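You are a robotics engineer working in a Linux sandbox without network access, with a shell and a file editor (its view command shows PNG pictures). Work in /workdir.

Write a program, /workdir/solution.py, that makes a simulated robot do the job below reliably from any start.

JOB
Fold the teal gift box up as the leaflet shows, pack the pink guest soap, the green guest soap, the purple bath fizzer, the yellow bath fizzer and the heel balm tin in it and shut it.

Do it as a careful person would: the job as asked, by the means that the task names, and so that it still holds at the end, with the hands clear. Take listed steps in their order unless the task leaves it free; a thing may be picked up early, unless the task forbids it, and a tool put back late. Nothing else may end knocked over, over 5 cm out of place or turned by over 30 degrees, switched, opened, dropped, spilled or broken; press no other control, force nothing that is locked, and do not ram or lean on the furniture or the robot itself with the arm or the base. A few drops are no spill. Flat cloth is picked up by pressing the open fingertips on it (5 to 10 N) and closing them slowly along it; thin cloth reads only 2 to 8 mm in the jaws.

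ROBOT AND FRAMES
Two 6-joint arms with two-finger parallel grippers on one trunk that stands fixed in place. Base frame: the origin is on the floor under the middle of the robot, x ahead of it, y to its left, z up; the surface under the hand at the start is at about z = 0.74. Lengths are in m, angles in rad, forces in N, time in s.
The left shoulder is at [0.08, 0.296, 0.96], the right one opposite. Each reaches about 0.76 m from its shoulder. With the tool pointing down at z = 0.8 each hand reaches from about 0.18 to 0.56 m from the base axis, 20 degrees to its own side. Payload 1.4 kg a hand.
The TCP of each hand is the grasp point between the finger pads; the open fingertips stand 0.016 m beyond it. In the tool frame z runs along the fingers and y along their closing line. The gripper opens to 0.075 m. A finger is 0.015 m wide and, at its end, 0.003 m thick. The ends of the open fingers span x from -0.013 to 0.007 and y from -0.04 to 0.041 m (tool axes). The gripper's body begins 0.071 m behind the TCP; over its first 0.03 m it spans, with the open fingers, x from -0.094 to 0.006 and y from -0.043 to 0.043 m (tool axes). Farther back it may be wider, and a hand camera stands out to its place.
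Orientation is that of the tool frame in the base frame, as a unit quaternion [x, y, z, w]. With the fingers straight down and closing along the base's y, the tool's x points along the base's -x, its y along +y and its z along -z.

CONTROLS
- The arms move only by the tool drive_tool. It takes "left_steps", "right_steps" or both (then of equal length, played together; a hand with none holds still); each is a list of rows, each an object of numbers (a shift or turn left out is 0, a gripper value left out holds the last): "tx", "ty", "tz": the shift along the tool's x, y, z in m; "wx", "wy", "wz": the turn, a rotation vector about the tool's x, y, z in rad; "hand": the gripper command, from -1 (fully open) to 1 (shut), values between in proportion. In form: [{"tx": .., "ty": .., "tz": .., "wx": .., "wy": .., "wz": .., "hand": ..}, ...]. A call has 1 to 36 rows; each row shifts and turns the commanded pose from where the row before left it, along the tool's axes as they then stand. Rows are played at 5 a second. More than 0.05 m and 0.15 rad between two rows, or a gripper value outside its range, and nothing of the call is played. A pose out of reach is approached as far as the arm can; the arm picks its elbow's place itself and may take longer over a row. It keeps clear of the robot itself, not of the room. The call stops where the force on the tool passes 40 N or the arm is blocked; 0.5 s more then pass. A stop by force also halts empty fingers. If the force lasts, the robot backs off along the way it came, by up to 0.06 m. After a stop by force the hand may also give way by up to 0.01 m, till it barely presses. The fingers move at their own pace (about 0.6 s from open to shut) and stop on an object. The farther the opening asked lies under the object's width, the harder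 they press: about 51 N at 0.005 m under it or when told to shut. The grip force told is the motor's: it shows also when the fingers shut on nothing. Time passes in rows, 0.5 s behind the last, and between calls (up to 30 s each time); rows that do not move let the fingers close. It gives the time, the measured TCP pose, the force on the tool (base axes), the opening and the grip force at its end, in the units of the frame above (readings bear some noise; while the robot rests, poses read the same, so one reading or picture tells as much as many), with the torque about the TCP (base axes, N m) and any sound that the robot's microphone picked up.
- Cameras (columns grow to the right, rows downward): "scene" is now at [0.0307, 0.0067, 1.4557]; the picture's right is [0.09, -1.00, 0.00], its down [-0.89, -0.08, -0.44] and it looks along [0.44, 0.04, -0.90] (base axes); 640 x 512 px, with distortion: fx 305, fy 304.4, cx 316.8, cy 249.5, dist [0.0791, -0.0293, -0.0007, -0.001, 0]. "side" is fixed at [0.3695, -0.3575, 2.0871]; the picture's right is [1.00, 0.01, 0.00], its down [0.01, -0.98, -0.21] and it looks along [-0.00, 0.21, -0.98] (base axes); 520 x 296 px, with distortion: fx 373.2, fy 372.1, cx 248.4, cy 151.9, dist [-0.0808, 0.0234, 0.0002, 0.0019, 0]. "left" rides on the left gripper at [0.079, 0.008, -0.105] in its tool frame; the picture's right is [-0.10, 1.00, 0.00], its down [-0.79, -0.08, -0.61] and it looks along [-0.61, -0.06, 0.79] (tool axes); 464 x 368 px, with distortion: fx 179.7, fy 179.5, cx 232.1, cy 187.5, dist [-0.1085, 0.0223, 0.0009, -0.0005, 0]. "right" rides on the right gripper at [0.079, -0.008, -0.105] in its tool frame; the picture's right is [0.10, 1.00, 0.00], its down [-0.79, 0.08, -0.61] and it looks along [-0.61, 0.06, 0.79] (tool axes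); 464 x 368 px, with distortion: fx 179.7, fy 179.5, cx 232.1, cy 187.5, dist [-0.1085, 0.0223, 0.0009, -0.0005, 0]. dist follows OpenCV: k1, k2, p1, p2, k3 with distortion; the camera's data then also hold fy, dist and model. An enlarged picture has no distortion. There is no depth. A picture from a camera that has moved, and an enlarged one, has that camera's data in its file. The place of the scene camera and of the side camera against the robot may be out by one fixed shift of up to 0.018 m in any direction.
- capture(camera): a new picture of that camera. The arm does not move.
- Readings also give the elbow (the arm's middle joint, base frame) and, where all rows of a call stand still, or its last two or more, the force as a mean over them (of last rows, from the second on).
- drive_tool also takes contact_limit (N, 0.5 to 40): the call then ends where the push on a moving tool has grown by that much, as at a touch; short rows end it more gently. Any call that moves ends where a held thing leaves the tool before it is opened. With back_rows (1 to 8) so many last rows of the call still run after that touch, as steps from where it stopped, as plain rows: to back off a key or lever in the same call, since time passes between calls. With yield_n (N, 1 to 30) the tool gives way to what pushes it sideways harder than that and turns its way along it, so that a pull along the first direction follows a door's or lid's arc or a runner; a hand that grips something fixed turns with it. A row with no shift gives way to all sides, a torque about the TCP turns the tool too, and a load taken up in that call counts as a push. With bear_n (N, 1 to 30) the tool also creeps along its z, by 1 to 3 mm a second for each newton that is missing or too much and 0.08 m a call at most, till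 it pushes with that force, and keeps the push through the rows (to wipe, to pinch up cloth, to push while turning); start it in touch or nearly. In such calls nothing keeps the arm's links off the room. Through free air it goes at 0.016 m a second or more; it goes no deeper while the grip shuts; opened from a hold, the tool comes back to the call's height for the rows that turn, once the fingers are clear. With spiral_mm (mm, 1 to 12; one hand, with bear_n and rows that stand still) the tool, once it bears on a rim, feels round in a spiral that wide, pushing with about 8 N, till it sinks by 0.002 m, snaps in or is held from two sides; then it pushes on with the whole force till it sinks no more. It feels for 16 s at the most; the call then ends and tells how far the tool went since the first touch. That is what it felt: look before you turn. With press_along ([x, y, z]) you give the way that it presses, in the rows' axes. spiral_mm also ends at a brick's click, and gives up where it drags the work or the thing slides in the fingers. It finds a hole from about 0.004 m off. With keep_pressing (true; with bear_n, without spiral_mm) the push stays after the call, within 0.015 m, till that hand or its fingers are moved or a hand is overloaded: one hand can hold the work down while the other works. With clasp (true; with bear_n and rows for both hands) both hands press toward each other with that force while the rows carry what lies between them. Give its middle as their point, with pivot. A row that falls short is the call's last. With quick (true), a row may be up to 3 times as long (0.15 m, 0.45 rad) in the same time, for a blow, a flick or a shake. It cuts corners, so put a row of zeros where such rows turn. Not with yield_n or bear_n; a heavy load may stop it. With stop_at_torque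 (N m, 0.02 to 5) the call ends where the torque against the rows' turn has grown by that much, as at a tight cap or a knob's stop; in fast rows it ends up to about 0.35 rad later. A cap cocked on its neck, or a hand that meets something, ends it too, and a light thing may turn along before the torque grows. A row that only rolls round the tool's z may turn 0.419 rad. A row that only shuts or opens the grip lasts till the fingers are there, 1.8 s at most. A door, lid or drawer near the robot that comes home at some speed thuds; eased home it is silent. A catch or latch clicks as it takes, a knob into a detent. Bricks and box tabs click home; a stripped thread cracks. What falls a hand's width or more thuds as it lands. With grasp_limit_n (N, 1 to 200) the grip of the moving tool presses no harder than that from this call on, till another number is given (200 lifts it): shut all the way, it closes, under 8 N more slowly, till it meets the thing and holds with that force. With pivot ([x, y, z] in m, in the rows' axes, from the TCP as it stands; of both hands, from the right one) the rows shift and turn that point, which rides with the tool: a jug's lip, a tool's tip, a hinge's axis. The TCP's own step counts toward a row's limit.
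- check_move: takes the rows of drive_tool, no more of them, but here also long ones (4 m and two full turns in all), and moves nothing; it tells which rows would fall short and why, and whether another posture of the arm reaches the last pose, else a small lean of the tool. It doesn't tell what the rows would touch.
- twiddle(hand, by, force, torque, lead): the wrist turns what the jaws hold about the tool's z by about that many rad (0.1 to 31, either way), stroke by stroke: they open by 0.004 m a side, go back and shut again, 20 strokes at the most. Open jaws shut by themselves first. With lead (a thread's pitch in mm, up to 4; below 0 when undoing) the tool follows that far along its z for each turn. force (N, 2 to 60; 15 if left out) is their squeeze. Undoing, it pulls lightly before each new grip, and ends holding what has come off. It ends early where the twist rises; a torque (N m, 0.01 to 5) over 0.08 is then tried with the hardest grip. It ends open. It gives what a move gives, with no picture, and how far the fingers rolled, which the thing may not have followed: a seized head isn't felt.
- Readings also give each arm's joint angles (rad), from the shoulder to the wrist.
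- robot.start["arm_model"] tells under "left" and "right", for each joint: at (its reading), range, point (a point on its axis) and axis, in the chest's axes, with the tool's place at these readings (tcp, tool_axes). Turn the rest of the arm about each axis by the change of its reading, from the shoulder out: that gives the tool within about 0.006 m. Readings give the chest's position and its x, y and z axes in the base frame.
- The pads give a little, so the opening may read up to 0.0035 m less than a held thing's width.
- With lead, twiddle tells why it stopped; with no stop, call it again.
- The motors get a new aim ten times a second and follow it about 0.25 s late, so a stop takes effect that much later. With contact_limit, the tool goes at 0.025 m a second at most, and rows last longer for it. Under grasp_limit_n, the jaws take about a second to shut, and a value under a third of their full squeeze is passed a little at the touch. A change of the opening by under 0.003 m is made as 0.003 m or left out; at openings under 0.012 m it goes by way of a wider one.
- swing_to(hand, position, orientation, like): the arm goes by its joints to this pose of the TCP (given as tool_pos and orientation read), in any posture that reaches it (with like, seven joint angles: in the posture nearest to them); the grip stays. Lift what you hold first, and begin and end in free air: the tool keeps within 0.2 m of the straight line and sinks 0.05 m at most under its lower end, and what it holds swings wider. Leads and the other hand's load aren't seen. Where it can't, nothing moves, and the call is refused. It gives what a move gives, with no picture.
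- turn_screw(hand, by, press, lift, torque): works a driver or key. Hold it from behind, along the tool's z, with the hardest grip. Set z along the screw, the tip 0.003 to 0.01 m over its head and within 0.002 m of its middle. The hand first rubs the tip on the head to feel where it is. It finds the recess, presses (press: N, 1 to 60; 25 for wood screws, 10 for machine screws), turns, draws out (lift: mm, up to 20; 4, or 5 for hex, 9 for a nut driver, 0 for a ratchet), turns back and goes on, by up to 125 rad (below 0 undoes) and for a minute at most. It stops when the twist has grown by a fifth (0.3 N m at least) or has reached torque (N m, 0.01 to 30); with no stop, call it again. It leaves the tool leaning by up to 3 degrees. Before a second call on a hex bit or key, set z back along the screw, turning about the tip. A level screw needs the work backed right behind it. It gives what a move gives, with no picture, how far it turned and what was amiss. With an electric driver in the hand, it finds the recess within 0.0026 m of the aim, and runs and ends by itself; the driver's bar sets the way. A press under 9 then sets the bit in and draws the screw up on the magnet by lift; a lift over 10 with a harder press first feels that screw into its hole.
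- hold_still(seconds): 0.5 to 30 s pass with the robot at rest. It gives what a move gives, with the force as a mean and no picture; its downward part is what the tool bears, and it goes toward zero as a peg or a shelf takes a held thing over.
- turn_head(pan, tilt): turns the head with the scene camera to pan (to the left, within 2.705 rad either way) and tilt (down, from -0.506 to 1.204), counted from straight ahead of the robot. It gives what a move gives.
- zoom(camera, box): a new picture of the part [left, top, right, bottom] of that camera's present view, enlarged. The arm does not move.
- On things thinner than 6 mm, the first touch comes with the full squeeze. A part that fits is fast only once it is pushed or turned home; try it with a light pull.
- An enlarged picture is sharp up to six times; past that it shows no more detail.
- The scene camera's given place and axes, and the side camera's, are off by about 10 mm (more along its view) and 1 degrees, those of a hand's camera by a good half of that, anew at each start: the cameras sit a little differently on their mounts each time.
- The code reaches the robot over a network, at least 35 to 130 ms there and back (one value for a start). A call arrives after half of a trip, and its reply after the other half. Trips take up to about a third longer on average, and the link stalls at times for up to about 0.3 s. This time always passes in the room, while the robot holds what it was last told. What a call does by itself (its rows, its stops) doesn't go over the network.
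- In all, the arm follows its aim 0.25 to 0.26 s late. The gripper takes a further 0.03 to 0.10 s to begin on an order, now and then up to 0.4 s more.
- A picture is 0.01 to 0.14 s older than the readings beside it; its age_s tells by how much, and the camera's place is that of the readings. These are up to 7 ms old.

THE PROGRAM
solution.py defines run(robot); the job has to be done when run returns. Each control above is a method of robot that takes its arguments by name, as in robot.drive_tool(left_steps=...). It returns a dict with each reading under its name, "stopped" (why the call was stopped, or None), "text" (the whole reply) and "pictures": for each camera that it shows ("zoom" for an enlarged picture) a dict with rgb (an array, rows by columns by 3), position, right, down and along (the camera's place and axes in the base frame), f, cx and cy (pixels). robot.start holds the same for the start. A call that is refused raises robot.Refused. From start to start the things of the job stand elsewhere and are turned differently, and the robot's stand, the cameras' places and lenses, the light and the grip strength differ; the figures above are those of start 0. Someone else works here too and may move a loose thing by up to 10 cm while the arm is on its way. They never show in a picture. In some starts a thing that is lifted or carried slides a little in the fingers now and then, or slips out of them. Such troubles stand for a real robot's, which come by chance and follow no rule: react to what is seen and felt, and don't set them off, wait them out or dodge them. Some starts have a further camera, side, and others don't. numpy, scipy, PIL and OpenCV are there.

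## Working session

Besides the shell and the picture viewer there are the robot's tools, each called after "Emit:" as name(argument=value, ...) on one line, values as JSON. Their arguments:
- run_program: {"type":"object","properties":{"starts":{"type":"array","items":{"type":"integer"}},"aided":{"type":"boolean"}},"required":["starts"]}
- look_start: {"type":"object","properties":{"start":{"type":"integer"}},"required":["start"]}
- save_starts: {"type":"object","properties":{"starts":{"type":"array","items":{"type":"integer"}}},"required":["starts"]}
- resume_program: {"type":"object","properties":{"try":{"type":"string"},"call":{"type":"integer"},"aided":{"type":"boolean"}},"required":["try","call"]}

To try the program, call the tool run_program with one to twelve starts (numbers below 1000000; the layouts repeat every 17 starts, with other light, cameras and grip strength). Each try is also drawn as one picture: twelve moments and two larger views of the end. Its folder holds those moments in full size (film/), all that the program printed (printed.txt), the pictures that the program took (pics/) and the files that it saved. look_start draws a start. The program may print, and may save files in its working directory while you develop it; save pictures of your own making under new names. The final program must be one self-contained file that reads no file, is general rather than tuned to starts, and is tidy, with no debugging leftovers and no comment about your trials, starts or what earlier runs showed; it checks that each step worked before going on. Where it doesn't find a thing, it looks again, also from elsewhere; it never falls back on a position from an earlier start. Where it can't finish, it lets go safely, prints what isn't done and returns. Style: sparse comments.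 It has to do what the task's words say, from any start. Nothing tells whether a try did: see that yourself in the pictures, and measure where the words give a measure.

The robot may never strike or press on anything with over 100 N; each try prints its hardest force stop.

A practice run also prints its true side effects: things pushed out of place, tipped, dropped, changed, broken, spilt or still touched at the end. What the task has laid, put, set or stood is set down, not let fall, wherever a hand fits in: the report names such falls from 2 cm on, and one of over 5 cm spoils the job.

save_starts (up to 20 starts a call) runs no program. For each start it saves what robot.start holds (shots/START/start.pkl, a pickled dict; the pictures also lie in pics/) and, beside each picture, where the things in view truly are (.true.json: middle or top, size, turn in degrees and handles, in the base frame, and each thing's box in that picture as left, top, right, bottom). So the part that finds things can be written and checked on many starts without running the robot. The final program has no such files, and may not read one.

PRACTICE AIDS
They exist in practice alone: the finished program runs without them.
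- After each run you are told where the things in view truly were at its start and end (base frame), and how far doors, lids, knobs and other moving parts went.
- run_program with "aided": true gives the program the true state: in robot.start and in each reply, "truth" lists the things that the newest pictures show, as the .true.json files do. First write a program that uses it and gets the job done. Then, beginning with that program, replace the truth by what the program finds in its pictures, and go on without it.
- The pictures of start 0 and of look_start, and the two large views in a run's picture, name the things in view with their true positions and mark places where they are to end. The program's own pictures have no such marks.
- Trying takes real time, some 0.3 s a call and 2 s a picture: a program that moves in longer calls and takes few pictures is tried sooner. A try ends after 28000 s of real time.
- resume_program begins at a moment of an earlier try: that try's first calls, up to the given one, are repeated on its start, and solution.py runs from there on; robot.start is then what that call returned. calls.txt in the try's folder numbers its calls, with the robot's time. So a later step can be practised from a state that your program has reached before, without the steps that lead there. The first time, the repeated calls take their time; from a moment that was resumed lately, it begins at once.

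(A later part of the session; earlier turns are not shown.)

```bash
cd /workdir && sed -n 1131,1480p solution.py
```

```text
    def wedge(self, crease):
        """The same for a panel that is part way up: its edge catches on the outer finger's pad."""
        at, wide = crease.astride, crease.length * cos(self.angles[crease.name]) + 14
        self.approach('right', at(0, wide, wide + 4, 6).backed(12))
        self.go(right=[at(0, wide, wide, 6, press) for press in (0, 1.5, 3, 4)], pace=3)
        self.go(right=[at(0, wide - 14, 0, -1, 4)] * 8, grip=10)
        held = min(self.rig.opening('right'), wide)
        caught = np.degrees(np.arccos(min(held / crease.length, 1)))
        held = held if held > 10 else wide - 16
        most = self.most_roll(min(crease.roll, crease.furthest - caught), lambda roll: at(roll, held, 0, 0, 18))
        self.angles[crease.name] = max(self.angles[crease.name], 0.6 * (caught + most - 20))
        self.go(right=[at(0, held, 0, -2, 11)] + [at(roll, held, 0, 0, 18) for roll in np.r_[5:most:9j, [most] * 8]])
        self.go(right=[at(0.62 * most, held, None, 0, 18), at(0.52 * most, held, wide, 0, 9),
                       at(0.42 * most, held, wide, 0).backed(5), at(0, held, wide, 0).backed(15),
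                       at(0, held, wide, 0).backed(70)])

    def bend_over(self, crease):
        """Pinches the panel near its edge, turns it in as far as the hand can lean, and pries it down the rest."""
        angle, radius = self.angles[crease.name], crease.length - 15
        slant = 15 * abs(cos(angle - crease.back))

        def pry(to, press, roll):
            sunk = 7.5 * sin(to - 90 - roll) * crease.along(180 + roll)
            return crease.pinch(to, radius, 0, press)._replace(turn=crease.hand(roll)).shifted(sunk)

        most = self.most_roll(min(crease.furthest - 90, 45), lambda roll: pry(120 + roll, 21, roll))
        leaning, furthest = 90 + most, min(crease.furthest, 123 + most)
        around = At(crease.pinch(angle, radius, 0).point + slant / 2 * crease.along(crease.back),
                    crease.hand(crease.back), slant + 19)
        self.approach('right', around.backed(20)._replace(turn=crease.hand(-5)), 40)
        self.go(right=[around] * 2, pace=10)
        self.go(right=[around._replace(jaws=0)] + [crease.pinch(90 + crease.back, radius, 0)] * 5, pace=6, grip=22)
        if self.rig.opening('right') < 1:
            self.angles[crease.name] = 0
            raise Snag('the panel is not in the jaws')
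        self.go(right=[crease.pinch(to, radius, 0, np.interp(to, (90, 125), (1, 9)))
                       for to in np.r_[90:leaning:7j, leaning]])
        way_back = []
        if furthest > leaning:
            way = [pry(to, press, most) for to, press in np.linspace((leaning + 4, 12), (furthest, 21), 4)]
            self.go(right=way + way[-1:] * 2)
            way_back = [pry((leaning + furthest) / 2, 8, most), pry(leaning, 3, most)]
        self.rig.wait(4)
        free = min(98, leaning - 23)
        self.go(right=way_back + [crease.pinch(to, radius, 0) for to in np.linspace(min(leaning, 127), free, 5)]
                + [crease.pinch(free, radius, 30)] * 3 + [crease.pinch(free, radius + 50, 30)])

    def flatten(self, crease):
        """Folds a standing panel right over with the outer finger while the inner one holds the card down."""
        def at(roll, span, press=0, share=0):
            return crease.astride(roll, span, span, crease.length + 4, press, share)

        self.approach('right', crease.astride(0, 75, 75, 25).backed(12))
        self.go(right=[at(8, 75).backed(8)])
        self.rig.settle('right')
        self.go(right=[at(8, 75), at(8, 75, 22)], pace=5)
        for roll, span, share in ((28, 60, 0.1), (35, 45, 0.3), (33, 32, 0.6),
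                                  (25, 22, 0.8), (12, 17, 0.8), (4, 17, 0.8)):
            self.go(right=[at(roll, span, 22, share)], pace=3, swing=0.08, ease=True)
        self.rig.wait(4)
        self.go(right=[at(20, 30, 15, 0.6), at(25, 50, 11, 0.3), at(15, 72)], pace=5, ease=True)
        self.go(right=[at(15, 72).backed(80)])

    def carry(self, place):
        """Slides the box to a place by a side wall that is up."""
        def slide():
            walls = [wall for wall in (FAR_SIDE, NEAR_SIDE) if self.angles[wall.name] > 45]
            wall = walls[-int(self.box.at[0] - self.origin[0] > 410)]
            held, free = wall.pinch(85, 25, 0), wall.pinch(85, 25, 30 + max(80 - self.angles[wall.name], 0))
            self.approach('right', free.backed(35), 30)
            self.go(right=[free] + [held] * 6, grip=25)
            self.box = place
            self.go(right=[held] * 2 + [free] * 3 + [free.backed(65)], pace=12, swing=0.06)

        self.persist('the box does not come along', lambda: self.box.apart(place) < 22, slide)


def yz(angle):
    return np.array([0, cos(angle), sin(angle)])


def on_front(front, radius):
    """The point of the front wall where the left hand works, so far from its foot."""
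    return np.array([-10, 81.6, 1.5]) + radius * yz(front)


def on_lid(back, lid, x, radius, above):
    """A point so far from the lid's hinge and so far off its inner face."""
    way = 180 - back - lid
    return np.array([x, -81.6, 1.5]) + 50.9 * yz(180 - back) + radius * yz(way) + above * yz(way - 90)


def on_flap(back, lid, flap, x, radius, outside=0):
    return on_lid(back, lid, x, 153 + radius * cos(flap) + outside * sin(flap),
                  radius * sin(flap) - outside * cos(flap))


def across_front(lean, pitch):
    """A hand that closes across the front wall, its fingers leaning toward the back wall and away from the robot."""
    return about(EX, -lean) @ tool(0, pitch)


def squeeze(y, lean=0, press=0, jaws=0):
    """The left hand low down on both the front wall and the inner one."""
    return At((-10, y, 17), across_front(lean, 28), jaws, -press * EZ)


FRONT_RANGES = ('front', 0, 95), ('inner', -50, 110)
ON_BASE = At((0, -45, 4), across_front(-25, 15), 0)


class Folder(Creaser):
    """The leaflet's steps."""

    def fold_sides(self):
        ahead = self.box.moved(*NEAR_SIDE.hinge).at[0] - self.origin[0]
        self.fold_up(NEAR_SIDE._replace(back=np.interp(ahead, (340, 400), (-12, -30))) if ahead > 305 else FAR_SIDE, 62)
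        if self.angles['near side'] < 82:
            self.carry(self.before_robot(405, -200, 0))
            self.fold_up(NEAR_SIDE, 76, 82)
        self.carry(self.before_robot(385, -200, -7))
        self.fold_up(FAR_SIDE, 76, 82)

    def fold_ears(self):
        # Once the ears stand, the hand no longer gets at the inner wall's crease.
        self.fold_up(INNER, 12)
        for place, sy in (('front', 1), ('back', -1)):
            for side in (FAR_SIDE, NEAR_SIDE):
                ear = side.name.replace('side', place + ' ear')
                self.persist(f'the {ear} does not stay in', lambda: self.angles[ear] >= 78,
                             lambda: self.turn_ear(side, ear, sy), (ear, -25, 110))

    def turn_ear(self, side, ear, sy):
        if sy > 0 and self.angles[ear] < 10:
            self.fold_up(side, 74)
        sx, start, lean = cos(side.bearing), self.angles[ear] - 3, 90 - self.angles[side.name]
        radius = 42 if sx > 0 else 32

        def at(angle, jaws, press=0, height=35, lean=4):
            wall = about(EY, lean * sx)
            point = (91.5 * sx, 78.4 * sy, 1.5) + wall @ (-sx * radius * sin(angle), sy * radius * cos(angle), height)
            pitch = np.interp(height, (40, 85), (22, 8)) * (sx > 0)
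            R = wall @ tool(camera=180 + sx * sy * (max(angle, 12) - 90)) @ about(EY, -pitch)
            return At(point, R, jaws, -press * EZ)

        self.approach('right', at(start, 44, height=85, lean=lean), 0)
        self.go(right=[at(start, 44, lean=lean)] + [at(start + 9, 0)] * 6 + [at(start + 15, 0)] * 2,
                swing=0.12, grip=45)
        if self.rig.opening('right') < 1:
            raise Snag('the ear is not in the jaws')
        self.go(right=[at(angle, 0, np.interp(angle, (12, 30), (2, 9))) for angle in np.linspace(start + 21, 152, 18)])
        self.rig.wait(4)
        self.go(right=[at(angle, 0, np.interp(angle, (85, 130), (0, 9))) for angle in np.linspace(152, 88, 9)]
                + [at(88, 30)] * 3 + [at(88, 30, height=85)])

    def hook(self):
        return self.angles['top'] + self.angles['inner']

    def raise_front(self):
        self.carry(self.before_robot(385, -200, -3))
        self.persist('the top of the front wall takes no crease',
                     lambda: self.angles['front'] >= 9 and self.hook() >= 50, self.crease_top, *FRONT_RANGES)

    def lock_front(self):
        self.rig.clicks = 0
        self.persist('the tabs do not click into their slots',
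                     lambda: self.rig.clicks >= 2 and self.angles['front'] >= 80, self.roll_over, *FRONT_RANGES)
        self.loose = {ear: (45, 110) for ear in ('far back ear', 'near back ear')}
        for locked in ('front', 'top', 'inner', 'far side', 'near side', 'far front ear', 'near front ear'):
            self.angles[locked] = 89.5
        self.look()

    def hold_base(self):
        if 'right' not in self.holding:
            self.approach('right', ON_BASE.shifted(80 * EZ), 0)
            self.go(right=[ON_BASE.shifted(10 * EZ)])
            self.holding.add('right')
            self.go(right=[ON_BASE, ON_BASE._replace(push=-24 * EZ)], pace=5)

    def crease_top(self):
        """Pulls the front wall up by the inner one, then bends it at the first of the two creases between them,
        which is the stiffer and would not give by itself."""
        def pinch(front, way, jaws, pull=0, radius=26):
            R = across_front(90 - way, np.interp(way, (35, 60), (8, 25)))
            return At(on_front(front, 57.8) + radius * yz(way), R, jaws, pull * yz(front + 90))

        def deep(front, way, jaws, press=0, radius=-1):
            R = across_front(90 - way, np.interp(way, (45, 60, 105), (12, 20, 38)))
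            return At(on_front(front, 50.8) + radius * yz(way), R, jaws, press * yz(front - 90))

        self.hold_base()
        front, way = self.angles['front'], self.angles['front'] + self.hook()
        if way < 35:
            way_in = [pinch(0, 40, 28)._replace(point=(-10, y, z) + 14 * yz(130))
                      for y, z in ((205, 60), (200, 12), (178, 7), (168, 10))] + [pinch(0, 40, 0)] * 6
        else:
            way_in = [pinch(front, way, 28, radius=85), pinch(front, way, 28)] + [pinch(front, way, 0)] * 6
        self.approach('left', way_in[0], 0)
        self.go(left=way_in[1:], grip=35)
        self.go(left=[pinch(5, 42, 0, 3), pinch(15, 48, 0, 4)] + [pinch(55, 66, 0, 4)] * 3 + [pinch(28, 50, 0)],
                pace=8, swing=0.12)
        self.go(left=[pinch(26, 48, 20)] * 3 + [deep(25, 48, 20, radius=15)] + [deep(25, 48, 20)] * 2
                + [deep(25, 48, 0)] * 6, pace=10)
        self.go(left=[deep(20, 70, 0, 4), deep(14, 92, 0, 6)] + [deep(8, 112, 0, 8)] * 2, pace=5, swing=0.12)
        self.rig.wait(3)
        self.go(left=[deep(30, 114, 0, 2)] + [deep(60, 116, 0, -1)] * 2, pace=8)
        self.rig.wait(3)
        self.angles.update(front=18, top=49, inner=20)
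        self.go(left=[deep(42, 100, 0)] + [deep(42, 100, 30)] * 3 + [deep(42, 100, 30, radius=75)], swing=0.12)

    def roll_over(self):
        """The outer finger raises the front wall, and the inner one rolls the inner wall down."""
        def under(front, radius, lean, jaws, push=(0, 0), gap=1.5):
            return At(on_front(front, radius) + gap * yz(front - 90) - jaws / 2 * yz(-lean),
                      across_front(lean, np.interp(lean, (30, 55), (25, 8))), jaws, (0, *push))

        self.hold_base()
        front = np.clip(self.angles['front'], 17, 70)
        self.approach('left', under(70, 125, 25, 75), 0)
        self.go(left=[under(front + 10, 85, 45, 75), under(front, 62, 52, 75, gap=10)])
        self.go(left=[under(front, 40, 52, 75, gap=min(front - 11, 10))], pace=10)
        gently = {'pace': 6, 'swing': 0.08, 'ease': True}
        self.rig.servo(self.box, 'left', [under(55, 40, 50, 75, (-2, 1)), under(72, 40, 48, 75, (-4, 1)),
                                          under(85, 39, 45, 75, (-5, 0)), under(90, 38, 43, 52, (-5, 0))], **gently)
        self.angles.update(front=50, top=45, inner=65)
        self.go(left=[under(90, 34, 38, 48, (-3, -3), 2.5)] * 2, **gently)
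        # The hand keeps its lean till the inner wall gives, or the outer finger would come down on the wall's top.
        for press in range(7, 23, 3):
            self.go(left=[under(90, 31, 28, 46, (press / 3 - 3, -press), 2.5)] * 2, **gently)
            if self.tip('left')[2] < 38:
                break
        else:
            raise Snag('the inner wall does not get past the ears')
        self.go(left=[under(90, 21, 15, 38, (-1, -5), 2.5)] + [under(90, 19, 2, 27, (0, -4), 3)] * 2,
                right=[ON_BASE._replace(push=-14 * EZ)], **gently)
        self.draw_home()
        self.seat_tabs()

    def draw_home(self):
        if self.tip('left')[2] > 20:
            self.go(left=[squeeze(71, 2, 7, 28)] * 8)
        way_home = [squeeze(y, lean) for y, lean in ((72, 1), (74, 5), (76, 8), (77, 7), (78, 3), (78, 0), (78, 0))]
        self.go(left=[squeeze(70, -4, 1.5)] * 3 + way_home, pace=3, swing=0.12, grip=200)
        for lean in (-5, 4, -6, 0) * 3:
            if self.rig.opening('left') > 10:
                self.go(left=[squeeze(78, lean, 3).shifted(-EZ)] * 3, swing=0.12)
        if not 6 < self.rig.opening('left') < 12:
            raise Snag('the inner wall is not home')

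    def seat_tabs(self):
        """The right hand presses on top of the wall while the left one eases its grip, till both tabs have clicked."""
        rig, at = self.rig, At((68, 76, 55), tool(145, 20, 110), 0)
        beside = at.backed(40).shifted(-150 * EY)
        way = [ON_BASE, ON_BASE.shifted(85 * EZ), beside._replace(turn=ON_BASE.turn), beside, at.backed(40)]
        self.go(left=[squeeze(78, 0, 3)] * 2, grip=15)
        self.go(right=way)
        rig.settle('right')
        for attempt in range(3):
            if attempt:
                self.draw_home()
            self.box = self.box.moved(0, self.tip('left')[1] - 78.5)
            self.go(right=[at.backed(10)])
            rig.settle('right')
            presses = [at._replace(push=-force * EZ) for force in (6, 15, 22)]
            rig.servo(self.box, 'right', [at.backed(4)] * 2 + presses, most=26, pace=4)
            self.go(left=[squeeze(78, 0, 3)] * 4, grip=5)
            self.go(left=[squeeze(78, jaws=28)] * 5, grip=200)
            self.go(right=[at._replace(push=-28 * EZ)] * 5 + [at.backed(1), at.backed(15)])
            if rig.clicks >= 2:
                break
        else:
            self.go(right=way[::-1] + [ON_BASE._replace(push=-12 * EZ)], pace=15)
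            raise Snag('the tabs are not in')
        self.angles.update(front=89, top=89, inner=90)
        self.go(right=[at.backed(40), beside])
        self.go(left=[squeeze(78, jaws=30).shifted(75 * EZ)])
        self.holding = set()
        rig.park('left')

    def fold_wing(self, wing):
        self.fold_up(wing, 70)
        self.persist(f'the {wing.name} does not stay up', lambda: self.angles[wing.name] >= 90,
                     lambda: self.flatten(wing._replace(camera=270 - wing.bearing)), (wing.name, 45, 120), tries=2)

    def fold_lid(self):
        self.fold_wing(FAR_WING)
        self.carry(self.before_robot(385, -170, 8))
        self.fold_wing(NEAR_WING)
        self.fold_up(FLAP, 48)
        self.fold_wing(NEAR_WING)
        self.carry(self.before_robot(395, -85, 0))
        self.fold_wing(FAR_WING)

    def nudge_ear(self, sx):
        at = At((45 * sx, -110, 35), tool(camera=220 if sx > 0 else 180), 0)
        self.approach('right', at, 55)
        self.go(right=[at.shifted(41 * EY)] * 3 + [at, at.backed(55)], pace=15)

    def raise_back(self):
        self.loose.update({'far wing': (80, 110), 'near wing': (80, 110), 'flap': (45, 95)})
        for ear, sx in (('far back ear', 1), ('near back ear', -1)):
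            self.persist(None, lambda: self.angles[ear] >= 83, lambda: self.nudge_ear(sx), (ear, 45, 110), tries=2)
        ranges = ('back', 0, 90), ('lid', -15, 30)
        self.persist('the lid does not stay off the table', lambda: self.lid_height() > 45, self.lift_lid, *ranges)
        self.persist('the back wall does not stay up', lambda: self.lid_height() > 100, self.push_back_up, *ranges)
        self.release()

    def lid_height(self):
        return on_lid(self.angles['back'], self.angles['lid'], 0, 135, 0)[2]

    def hold_front(self):
        if 'left' not in self.holding:
            at = At((-30, 78, 32), across_front(-1, 35), 0)
            self.approach('left', at._replace(jaws=30).shifted(45 * EZ), 0, 110)
            self.holding.add('left')
            self.go(left=[at._replace(jaws=30)] + [at] * 6 + [at._replace(push=-8 * EZ)], pace=25, grip=45)

    def lift_lid(self):
        """Lifts the lid by its flap, so that it stays high enough for a finger to get behind it."""
        def pinch(back, lid, flap, jaws, pull=0, radius=27):
            R = tool(90, 90 - back - lid - flap)
            return At(on_flap(back, lid, flap, -25, radius), R, jaws, pull * yz(90 - back - lid))

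        self.hold_front()
        now = self.angles['back'], self.angles['lid'], self.angles['flap']
        self.approach('right', pinch(*now, 30, radius=60), 30)
        self.go(right=[pinch(*now, 30)] + [pinch(*now, 0)] * 6, grip=20)
        self.go(right=[pinch(20, 5, 60, 0, 1.5), pinch(40, 8, 55, 0, 1.5), pinch(62, 8, 45, 0, 1.5)], pace=12)
        self.rig.wait(3)
        self.angles.update(back=24)
        self.go(right=[pinch(45, 3, 55, 0), pinch(27, 0, 60, 0)] + [pinch(27, 0, 60, 30)] * 3
                + [pinch(27, 0, 60, 30, radius=80)], pace=12)

    @staticmethod
    def behind(back, lid, radius, push=0, gap=4, drag=0):
        """The shut right hand with its tip on the outside of the lid."""
        way = 180 - back - lid
        return At(on_lid(back, lid, 0, radius, -gap), tool(90, 38), 0, push * (yz(way - 90) - drag * yz(way)))

    def way_behind(self):
        back, lid = self.angles['back'], self.angles['lid']
        near = self.behind(back, lid, 135, gap=35)
        return [At((-20, -315, 170), tool(90, 10), 0), At((-10, -320, max(near.point[2], 70)), tool(90, 30), 0), near]

    def get_behind(self):
        self.approach('right', self.way_behind()[0], 0)
        self.go(right=self.way_behind()[1:])

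    def push_back_up(self):
        behind = self.behind
```

```bash
cd /workdir && sed -n 1481,1760p solution.py
```

```text
        self.hold_front()
        self.get_behind()
        self.go(right=[behind(self.angles['back'] + 12, 2, 132, 0.5, 12), behind(54, 4, 132, 1),
                       behind(70, 6, 132, 1.5), behind(88, 9, 130, 2), behind(90, 14, 130, 2.3)], pace=10)
        self.rig.wait(4)
        self.angles.update(back=38, lid=0)
        self.go(right=[behind(70, 3, 135), behind(45, 0, 138)] + self.way_behind()[::-1], pace=15)

    def shut_lid(self):
        pressed = False

        def attempt():
            nonlocal pressed
            tucked = self.lid_turn() >= 160
            if tucked:
                self.press_lid()
            else:
                self.tuck_flap()
            pressed = tucked

        self.persist('the lid does not stay shut', lambda: pressed and self.lid_turn() >= 177.5, attempt,
                     ('back', 20, 92), ('lid', -10, 96), ('flap', 45, 95), tries=7)

    def lid_turn(self):
        return self.angles['back'] + self.angles['lid']

    def bring_lid_over(self):
        """The right hand pushes the lid over the box, which the left one keeps from sliding."""
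        stop = At((-10, 85, 44), tool(-90, 60), 0)
        self.approach('left', stop.shifted(15 * EY), 45, 95)
        self.go(left=[stop])
        self.holding.add('left')
        self.get_behind()
        back, lid = self.angles['back'], self.angles['lid']
        for to_back, to_lid, radius, push in ((70, 3, 136, 1), (88, 6, 132, 1.8), (90, 20, 126, 2.3),
                                              (90, 35, 118, 2.3), (90, 55, 108, 2.3)):
            self.go(right=[self.behind(max(back, to_back), max(lid, to_lid), radius, push, drag=0.4)], pace=10)
        self.angles.update(back=88, lid=55)
        self.loose.update(back=(20, 95), lid=(-10, 100))
        if self.fit(self.rig.zoom(self.corners(), 35), ['lid']) and self.lid_turn() < 133:
            raise Snag('the lid has caught on something')
        self.go(left=[stop.shifted((0, 40, 11))])

    def tuck_flap(self):
        """The left hand bends the flap in and leads it down behind the inner wall; the right one backs the box."""
        rig = self.rig

        def span(point, push=(0, 0), lean=23, jaws=49, finger=1):
            R = across_front(lean, 20)
            return At(point - finger * jaws / 2 * R[:, 1], R, jaws, (0, *push), finger * jaws / 2)

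        def flap(lid, angle, gap=2.5):
            return on_flap(90, lid, angle, -10, 28, gap)

        def backing(y, z, push=0):
            return At((0, y, z), tool(90, 38), 0, push * EY)

        def feel_box():
            self.box = self.box.moved(0, self.tip('right')[1] + 84.5)

        self.bring_lid_over()
        self.go(left=[span(point, lean=40) for point in ((-10, 135, 135), flap(55, 60, 20), flap(55, 60, 10))])
        rig.settle('left')
        self.go(left=[span(flap(56, 70), (-0.7, -1.5), 40)] * 2, pace=5)
        self.go(right=[backing(-40, 120), backing(-105, 70), backing(-100, 42),
                       backing(-85, 42), backing(-85, 42, 0.5)], pace=15)
        self.go(left=[span(flap(60, 88), (-2, -1), 28)] * 2, right=[backing(-85, 42, 1.5)] * 2, pace=5, swing=0.12)
        feel_box()
        self.go(left=[span((-10, 66, 93), (-2.5, -1))], right=[backing(-85, 42, 2.5)] * 2, pace=5)
        feel_box()
        rig.servo(self.box, 'left', [span((-10, 66, z), (-2.5, -2)) for z in (86, 76, 66, 56)], pace=5)
        self.angles.update(back=87, lid=92, flap=88)
        self.go(left=[span((-10, 72, 56), (-1, -2), 12, 53), span((-10, 76, 57), (0, -2), 0, 56)],
                pace=4, swing=0.05, ease=True)
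        self.go(left=[span((-10, 20, 54), (0, -4), -3, 56, -1)] * 2, right=[backing(-87, 42)] * 2, swing=0.05)
        rig.wait(4)
        away = [span((-10, y, z), (0, 0), lean, 56, -1) for y, z, lean in ((22, 72, 0), (60, 120, 12), (220, 150, 12))]
        self.go(left=away, right=[backing(-100, 44), backing(-280, 100)], pace=15)
        self.holding = set()

    def press_lid(self):
        def at(height, press=0):
            return At((0, 45, height), tool(90, 15), 0, -press * EZ)

        self.approach('right', at(85), 25)
        self.rig.servo(self.box, 'right', [at(70, 1), at(62, 2), at(57, 2.5), at(57, 2.5)], most=6, pace=4)
        self.rig.wait(2)
        self.angles.update(back=87, lid=93, flap=88)
        self.go(right=[at(58), at(90)], pace=10)
        self.rig.park('right')


class Packer(Bench):
    """Moves the treats and their tray."""

    def survey(self):
        near = np.array([450, 130])
        view = self.rig.zoom(ROOM.world([np.r_[near, 0]]), 230)
        seen = [spot.at[:2] for treat in TREATS if (spot := find_treat(view, treat, near, 230))]
        self.find_tray(np.median(seen or [near], axis=0))
        self.tray_home = self.tray
        self.table = FreeTable(self.rig.overview(), self.box, self.tray)
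        self.find_treats(self.tray.at[:2], 150)

    def tray_reach(self):
        """How far the tray spreads to either side of its middle."""
        return abs(self.tray.R[1, :2]) @ TRAY / 2

    def make_room(self):
        least = self.origin[1] + self.tray_reach() + 20
        if self.tray.at[1] < least - 12:
            self.slide_tray(self.table.place_for_tray(self.tray, least))

    def put_tray_back(self):
        self.find_tray(self.tray.at[:2])
        if self.tray.apart(self.tray_home) > 30:
            most = self.tray_home.at[1] - self.tray_reach() - 100
            self.persist('the box is in the way of the tray', lambda: self.box.at[1] < most + 8,
                         lambda: self.push_box(most))
            self.slide_tray(self.tray_home)

    def push_box(self, to_y):
        at = At((0, 84, 33), tool(-90, 42, 90), 70)
        self.approach('left', at.shifted(15 * EY), 45)
        self.box = self.box.moved(0, to_y - self.box.at[1])
        self.go(left=[at, at, at.backed(80)], pace=10)

    def slide_tray(self, place):
        """Takes the tray by its left rim, on the line of the move through its middle."""
        rig = self.rig
        for _ in range(4):
            tray = self.tray
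            place = Frame(*place.at[:2], tray.yaw + (place.yaw - tray.yaw + 90) % 180 - 90)
            if tray.apart(place) < 25:
                return
            quarter = round(tray.yaw / 90)
            half_x, half_y = np.roll(TRAY, quarter) / 2
            start, end = tray.moved(0, 0, -90 * quarter), place.moved(0, 0, -90 * quarter)
            dx, dy, _ = start.local(end.world([0, 0, 0]))
            at = At((np.clip(half_y * dx / (dy or 1), 45 - half_x, half_x - 45), half_y - 2, 5), tool(0, 15), 24)
            try:
                rig.travel(start, 'left', at.shifted(25 * EZ))
                rig.settle('left')
                rig.go(start, left=[at] * 2 + [at._replace(jaws=0)] * 6, pace=8, grip=30)
                rig.go(end, left=[at._replace(jaws=0)] * 3 + [at] * 3 + [at.shifted(60 * EZ)], pace=8, swing=0.04)
            except Snag:
                self.release()
            self.find_tray((tray.at + place.at)[:2] / 2)
        raise Stuck('the tray does not come along')

    def astray(self):
        """The treats that are not at their places, those in the box first."""
        off = [treat for treat in TREATS if np.linalg.norm(self.spots[treat].at - self.box.moved(*treat.place).at) > 12]
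        return sorted(off, key=lambda treat: self.wall_distance(self.spots[treat].at) > 0)

    def wall_distance(self, point):
        """How far a point of the table lies outside the box's walls."""
        return (abs(self.box.local(ROOM.world(point))[:2]) - (91.5, 79)).max()

    def pack(self):
        missed = {}
        for _ in range(16):
            box, tray = self.box.at[:2], self.tray.at[:2]
            self.find_treats((box + tray) / 2, np.linalg.norm(box - tray) / 2 + 100)
            if not self.astray():
                return
            treat = self.astray()[0]
            try:
                self.look()
                lean = self.pick(treat, missed)
                self.put(treat, lean)
            except Snag:
                self.set_down()
        raise Stuck(f'the {treat.name} is not in the box')

    def grasp(self, treat, spot):
        """The grip within reach that leaves the fingers most room, and how far it leans."""
        def room(bearing):
            hand = Frame(*spot.at[:2], bearing)
            fingers = [hand.moved(x, side * (treat.width / 2 + 12)).at for side in (-1, 1) for x in (-5, 12)]
            gaps = [np.linalg.norm(finger - self.spots[other].at) - other.length / 2
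                    for finger in fingers for other in TREATS if other != treat]
            gaps += [abs(self.wall_distance(finger)) - 8 for finger in fingers]
            return min(gaps + [self.table.room[self.table.cell(hand.moved(30, 0).at)] - 45, 12])

        arm, options = self.rig.arms['left'], []
        for bearing in range(-105, 76, 15) if treat.width == treat.length else (spot.yaw - 180, spot.yaw):
            for lean in sorted(range(-10, 40, 4), key=lambda lean: abs(lean - treat.lean - 2)):
                at = At(spot.at + 8.5 * EZ, tool(bearing, lean, bearing + 180), treat.width + 20)
                if arm.reaches(ROOM, at):
                    options.append((0.3 * abs(lean - treat.lean) + 0.03 * abs(bearing + 25) - room(bearing), at, lean))
                    break
        if not options:
            raise Stuck(f'the {treat.name} is out of reach')
        return min(options, key=lambda option: option[0])[1:]

    def pick(self, treat, missed):
        """Where the hand camera does not find the treat, the scene camera has to see it there a second time."""
        rig, spot = self.rig, self.spots[treat]
        rig.travel(ROOM, 'left', self.grasp(treat, spot)[0].shifted(60 * EZ))
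        rig.settle('left')
        seen = find_treat(rig.hand_view('left'), treat, spot.at[:2], 18)
        if not seen and np.linalg.norm(missed.get(treat, ROOM).at - spot.at) > 5:
            missed[treat] = spot
            raise Snag('it is not where it was')
        at, lean = self.grasp(treat, seen or spot)
        rig.go(ROOM, left=[at.shifted(60 * EZ), at.shifted(22 * EZ)])
        rig.settle('left')
        rig.go(ROOM, left=[at] * 2 + [at._replace(jaws=0)] * 7, pace=10, grip=12)
        self.check_hold(treat)
        return lean

    def check_hold(self, treat):
        if abs(self.rig.opening('left') - treat.width) > 8:
            raise Snag('it is not in the hand')

    def put(self, treat, lean):
        """Carries the treat low, lifts it over the front wall and sets it down."""
        rig, bearing = self.rig, -30 * (treat.width == treat.length)
        at = At(np.r_[treat.place, 7.5], tool(bearing, max(lean, treat.lean - 8), bearing + 180), 0)
        start = At(self.box.local(rig.goals['left'].point), self.box.R.T @ rig.goals['left'].turn, 0)
        low = start.shifted(35 * EZ)
        before_wall = low.shifted(-max(low.point[1] - 135, 0) * EY)
        self.go(left=[low, before_wall, before_wall.shifted(35 * EZ), at.shifted(70 * EZ)], pace=20)
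        self.check_hold(treat)
        self.go(left=[at.shifted(28 * EZ)], pace=20)
        rig.settle('left')
        self.check_hold(treat)
        self.go(left=[at.shifted(height * EZ) for height in (18, 10, 4, 1, 0, 0)])
        free = at._replace(jaws=treat.width + 8)
        self.go(left=[free] * 3 + [free.shifted(20 * EZ), free.shifted(80 * EZ)])

    def set_down(self):
        """Lowers whatever the left hand still holds till it rests, and lets go."""
        rig = self.rig
        if rig.opening('left') > 12 and rig.goals['left'].jaws == 0:
            here = ROOM.local(rig.arms['left'].tip)
            way = [At(np.r_[here[:2], z], rig.goals['left'].turn) for z in np.arange(here[2], 8, -10)]
            with suppress(Snag):
                rig.servo(ROOM, 'left', way, most=4)
        self.release()


class Job(Folder, Packer):
    def get_ready(self):
        self.find_box()
        for hand in HANDS:
            self.calibrate(hand)
        self.survey()

    def steps(self):
        return [('find the box and the treats', self.get_ready),
                ('make room for folding', self.make_room),
                ('fold the sides up', self.fold_sides),
                ('fold the ears in', self.fold_ears),
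                ('raise the front wall', self.raise_front),
                ('roll the inner wall over and lock its tabs', self.lock_front),
                ("fold the lid's wings and flap up", self.fold_lid),
                ('raise the back wall', self.raise_back),
                ('pack the treats', self.pack),
                ('shut the lid', self.shut_lid),
                ('put the tray back', self.put_tray_back)]


def run(robot):
    job = Job(Rig(robot))
    steps = job.steps()
    try:
        while steps:
            steps[0][1]()
            steps.pop(0)
        print('The box is folded, packed and shut.')
    except (Snag, Stuck, robot.Refused) as trouble:
        print(f'Stopped: {trouble}. Not done: ' + '; '.join(name for name, _ in steps) + '.')
        job.set_down()
    try:
        job.rig.park(*HANDS)
    except Snag as trouble:
        print(f'The hands are not parked: {trouble}.')
```

Emit:
run_program(starts=[1003,1004,1005,1006,1007,1008,1009,1010,1011,1012,1013,1015])

```text
start 1003: the program ran to its end; ended at 1026 s after 538 calls; force stops 1, the hardest at 40 N; side effects: none; picture: runs/106_start1003/film.png
truly, at the start (base frame, m): teal gift box middle [0.372, -0.137, 0.741], turned 171.0 degrees; pink guest soap middle [0.31, 0.22, 0.753], turned -87.0 degrees; teal gift box inside top [0.372, -0.139, 0.743], turned 171.0 degrees; green guest soap middle [0.392, 0.138, 0.753], turned -87.0 degrees; purple bath fizzer middle [0.31, 0.138, 0.753], turned -90.0 degrees; yellow bath fizzer middle [0.392, 0.22, 0.753], turned -90.0 degrees; heel balm tin middle [0.472, 0.18, 0.753], turned -90.0 degrees; soap tray middle [0.39, 0.18, 0.745], turned -90.0 degrees; teal gift box right side middle [0.256, -0.118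, 0.741], turned to 0.0 degrees (shut 90.0, open 0.0); teal gift box front wall middle [0.389, -0.031, 0.741], turned to -0.0 degrees (shut 90.0, open 0.0); teal gift box right front ear middle [0.273, -0.012, 0.741], turned to -0.0 degrees (shut 90.0, open 0.0); teal gift box back wall middle [0.355, -0.243, 0.741], turned to -0.0 degrees (shut 90.0, open 0.0); teal gift box wall top middle [0.393, -0.002, 0.741], turned to -0.0 degrees (shut 90.0, open 0.0); teal gift box right back ear middle [0.239, -0.224, 0.741], turned to 0.0 degrees (shut 90.0, open 0.0); teal gift box inner wall middle [0.398, 0.026, 0.741], turned to -0.0 degrees (shut 90.0, open 0.0); teal gift box left side middle [0.488, -0.155, 0.741], turned to 0.0 degrees (shut 90.0, open 0.0)
truly, at the end (base frame, m): teal gift box middle [0.398, -0.096, 0.741], turned -179.0 degrees; pink guest soap middle [0.366, -0.07, 0.752], turned -87.0 degrees; teal gift box inside top [0.398, -0.098, 0.743], turned -179.0 degrees; green guest soap middle [0.433, -0.068, 0.752], turned -89.0 degrees; purple bath fizzer middle [0.399, -0.133, 0.752], turned -88.0 degrees; yellow bath fizzer middle [0.348, -0.123, 0.752], turned -88.0 degrees; heel balm tin middle [0.447, -0.121, 0.752], turned -88.0 degrees; soap tray middle [0.39, 0.18, 0.745], turned -90.0 degrees; teal gift box right front ear middle [0.334, -0.019, 0.767], turned to 89.6 degrees (shut 90.0, open 0.0); teal gift box wall top middle [0.396, -0.017, 0.792], turned to 92.4 degrees (shut 90.0, open 0.0); teal gift box front wall middle [0.396, -0.014, 0.767], turned to 89.4 degrees (shut 90.0, open 0.0); yellow t-shirt middle [0.659, 0.4, 0.782], its own corners (two of the hem, then the upper outer ends) [[0.659, 0.473, 0.745], [0.673, 0.4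, 0.745], [0.566, 0.346, 0.745], [0.744, 0.449, 0.745]], the middle of its top edge [0.65, 0.32, 0.751], 19% lying open; teal gift box inner wall middle [0.396, -0.021, 0.767], turned to 86.8 degrees (shut 90.0, open 0.0); small washing basket middle [0.66, 0.4, 0.782], turned -180.0 degrees; teal gift box lid flap middle [0.396, -0.026, 0.765], turned to 85.0 degrees (shut 90.0, open 0.0); teal gift box left front ear middle [0.458, -0.016, 0.767], turned to 89.6 degrees (shut 90.0, open 0.0)
truly, parts that move: teal gift box right side turns from 90 (shut) to 0 (open) degrees: 0 at the start, 0 to 144.4 on the way, 89.7 at the end; teal gift box front wall turns from 90 (shut) to 0 (open) degrees: -0 at the start, -0.1 to 90.8 on the way, 89.4 at the end; teal gift box right front ear turns from 90 (shut) to 0 (open) degrees: -0 at the start, -18.2 to 149.7 on the way, 89.6 at the end; teal gift box back wall turns from 90 (shut) to 0 (open) degrees: -0 at the start, -0.8 to 90.5 on the way, 87.7 at the end; teal gift box wall top turns from 90 (shut) to 0 (open) degrees: -0 at the start, -0.1 to 97.2 on the way, 92.4 at the end; teal gift box right back ear turns from 90 (shut) to 0 (open) degrees: 0 at the start, -18.5 to 146.8 on the way, 89.5 at the end; teal gift box inner wall turns from 90 (shut) to 0 (open) degrees: -0 at the start, -0 to 107 on the way, 86.8 at the end; teal gift box left side turns from 90 (shut) to 0 (open) degrees: 0 at the start, 0 to 142.6 on the way, 90.3 at the end
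The box is folded, packed and shut.

start 1004: the program ran to its end; ended at 1141 s after 580 calls; force stops 0; side effects: none; picture: runs/106_start1004/film.png
truly, at the start (base frame, m): teal gift box middle [0.427, -0.32, 0.741], turned 178.0 degrees; pink guest soap middle [0.6, -0.019, 0.753], turned 95.0 degrees; teal gift box inside top [0.427, -0.322, 0.743], turned 178.0 degrees; green guest soap middle [0.516, 0.061, 0.753], turned 95.0 degrees; purple bath fizzer middle [0.598, 0.063, 0.753], turned 92.0 degrees; yellow bath fizzer middle [0.518, -0.021, 0.753], turned 92.0 degrees; heel balm tin middle [0.437, 0.017, 0.753], turned 92.0 degrees; teal gift box right front ear middle [0.315, -0.208, 0.741], turned to -0.0 degrees (shut 90.0, open 0.0); teal gift box front wall middle [0.432, -0.213, 0.741], turned to -0.0 degrees (shut 90.0, open 0.0); teal gift box right side middle [0.31, -0.315, 0.741], turned to 0.0 degrees (shut 90.0, open 0.0); teal gift box wall top middle [0.433, -0.184, 0.741], turned to -0.0 degrees (shut 90.0, open 0.0); teal gift box inner wall middle [0.434, -0.156, 0.741], turned to -0.0 degrees (shut 90.0, open 0.0); teal gift box right back ear middle [0.306, -0.422, 0.741], turned to 0.0 degrees (shut 90.0, open 0.0); teal gift box back wall middle [0.423, -0.427, 0.741], turned to -0.0 degrees (shut 90.0, open 0.0); teal gift box left front ear middle [0.548, -0.218, 0.741], turned to -0.0 degrees (shut 90.0, open 0.0); teal gift box left side middle [0.544, -0.325, 0.741], turned to 0.0 degrees (shut 90.0, open 0.0)
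truly, at the end (base frame, m): teal gift box middle [0.4, -0.171, 0.741], turned -178.0 degrees; pink guest soap middle [0.36, -0.142, 0.752], turned 92.0 degrees; teal gift box inside top [0.4, -0.173, 0.743], turned -178.0 degrees; green guest soap middle [0.432, -0.14, 0.752], turned 94.0 degrees; purple bath fizzer middle [0.399, -0.206, 0.752], turned 106.0 degrees; yellow bath fizzer middle [0.35, -0.198, 0.752], turned 92.0 degrees; heel balm tin middle [0.453, -0.196, 0.752], turned 96.0 degrees; teal gift box right back ear middle [0.34, -0.252, 0.767], turned to 89.5 degrees (shut 90.0, open 0.0); teal gift box back wall middle [0.403, -0.254, 0.767], turned to 87.7 degrees (shut 90.0, open 0.0); teal gift box left back ear middle [0.466, -0.248, 0.767], turned to 89.5 degrees (shut 90.0, open 0.0); teal gift box right lid wing middle [0.315, -0.179, 0.77], turned to 96.0 degrees (shut 90.0, open 0.0); teal gift box lid middle [0.4, -0.178, 0.79], turned to 94.3 degrees (shut 90.0, open 0.0); teal gift box right side middle [0.308, -0.175, 0.767], turned to 89.6 degrees (shut 90.0, open 0.0)
truly, parts that move: teal gift box right front ear turns from 90 (shut) to 0 (open) degrees: -0 at the start, -16.3 to 149.8 on the way, 89.6 at the end; teal gift box front wall turns from 90 (shut) to 0 (open) degrees: -0 at the start, -0.1 to 91 on the way, 89.4 at the end; teal gift box right side turns from 90 (shut) to 0 (open) degrees: 0 at the start, 0 to 143.7 on the way, 89.6 at the end; teal gift box wall top turns from 90 (shut) to 0 (open) degrees: -0 at the start, -0.2 to 99 on the way, 90.4 at the end; teal gift box inner wall turns from 90 (shut) to 0 (open) degrees: -0 at the start, -0 to 109.5 on the way, 88.8 at the end; teal gift box right back ear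 turns from 90 (shut) to 0 (open) degrees: 0 at the start, -16.5 to 147.7 on the way, 89.5 at the end; teal gift box back wall turns from 90 (shut) to 0 (open) degrees: -0 at the start, -0.3 to 90.5 on the way, 87.7 at the end; teal gift box left front ear turns from 90 (shut) to 0 (open) degrees: -0 at the start, -18.8 to 147 on the way, 89.6 at the end
The box is folded, packed and shut.

start 1005: the program ran to its end; ended at 994 s after 512 calls; force stops 0; side effects: none; picture: runs/106_start1005/film.png
truly, at the start (base frame, m): teal gift box middle [0.42, -0.166, 0.741], turned 170.0 degrees; pink guest soap middle [0.31, 0.17, 0.753], turned -87.0 degrees; teal gift box inside top [0.42, -0.167, 0.743], turned 170.0 degrees; green guest soap middle [0.392, 0.088, 0.753], turned -87.0 degrees; purple bath fizzer middle [0.31, 0.088, 0.753], turned -90.0 degrees; yellow bath fizzer middle [0.392, 0.17, 0.753], turned -90.0 degrees; heel balm tin middle [0.472, 0.13, 0.753], turned -90.0 degrees; soap tray middle [0.39, 0.13, 0.745], turned -90.0 degrees; teal gift box right side middle [0.305, -0.144, 0.741], turned to 0.0 degrees (shut 90.0, open 0.0); teal gift box right front ear middle [0.325, -0.039, 0.741], turned to -0.0 degrees (shut 90.0, open 0.0); teal gift box right back ear middle [0.286, -0.249, 0.741], turned to 0.0 degrees (shut 90.0, open 0.0); teal gift box front wall middle [0.44, -0.06, 0.741], turned to -0.0 degrees (shut 90.0, open 0.0); teal gift box wall top middle [0.445, -0.032, 0.741], turned to -0.0 degrees (shut 90.0, open 0.0); teal gift box inner wall middle [0.45, -0.004, 0.741], turned to -0.0 degrees (shut 90.0, open 0.0); teal gift box back wall middle [0.401, -0.271, 0.741], turned to -0.0 degrees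 (shut 90.0, open 0.0); teal gift box right lid wing middle [0.276, -0.355, 0.741], turned to 0.0 degrees (shut 90.0, open 0.0)
truly, at the end (base frame, m): teal gift box middle [0.394, -0.086, 0.741], turned 180.0 degrees; pink guest soap middle [0.357, -0.057, 0.752], turned -90.0 degrees; teal gift box inside top [0.394, -0.088, 0.743], turned 180.0 degrees; green guest soap middle [0.429, -0.057, 0.752], turned -90.0 degrees; purple bath fizzer middle [0.393, -0.121, 0.752], turned -87.0 degrees; yellow bath fizzer middle [0.345, -0.113, 0.752], turned -90.0 degrees; heel balm tin middle [0.442, -0.112, 0.752], turned -41.0 degrees; soap tray middle [0.389, 0.128, 0.745], turned -90.0 degrees; yellow t-shirt middle [0.659, 0.35, 0.782], its own corners (two of the hem, then the upper outer ends) [[0.659, 0.423, 0.745], [0.673, 0.35, 0.745], [0.566, 0.296, 0.745], [0.744, 0.399, 0.745]], the middle of its top edge [0.65, 0.27, 0.751], 19% lying open; small washing basket middle [0.66, 0.35, 0.782], turned -180.0 degrees; teal gift box wall top middle [0.394, -0.008, 0.793], turned to 90.4 degrees (shut 90.0, open 0.0); teal gift box right front ear middle [0.332, -0.008, 0.767], turned to 89.6 degrees (shut 90.0, open 0.0); teal gift box front wall middle [0.394, -0.004, 0.767], turned to 89.4 degrees (shut 90.0, open 0.0); teal gift box inner wall middle [0.394, -0.011, 0.767], turned to 88.8 degrees (shut 90.0, open 0.0); teal gift box lid flap middle [0.394, -0.015, 0.765], turned to 86.8 degrees (shut 90.0, open 0.0); teal gift box left front ear middle [0.456, -0.008, 0.767], turned to 89.6 degrees (shut 90.0, open 0.0)
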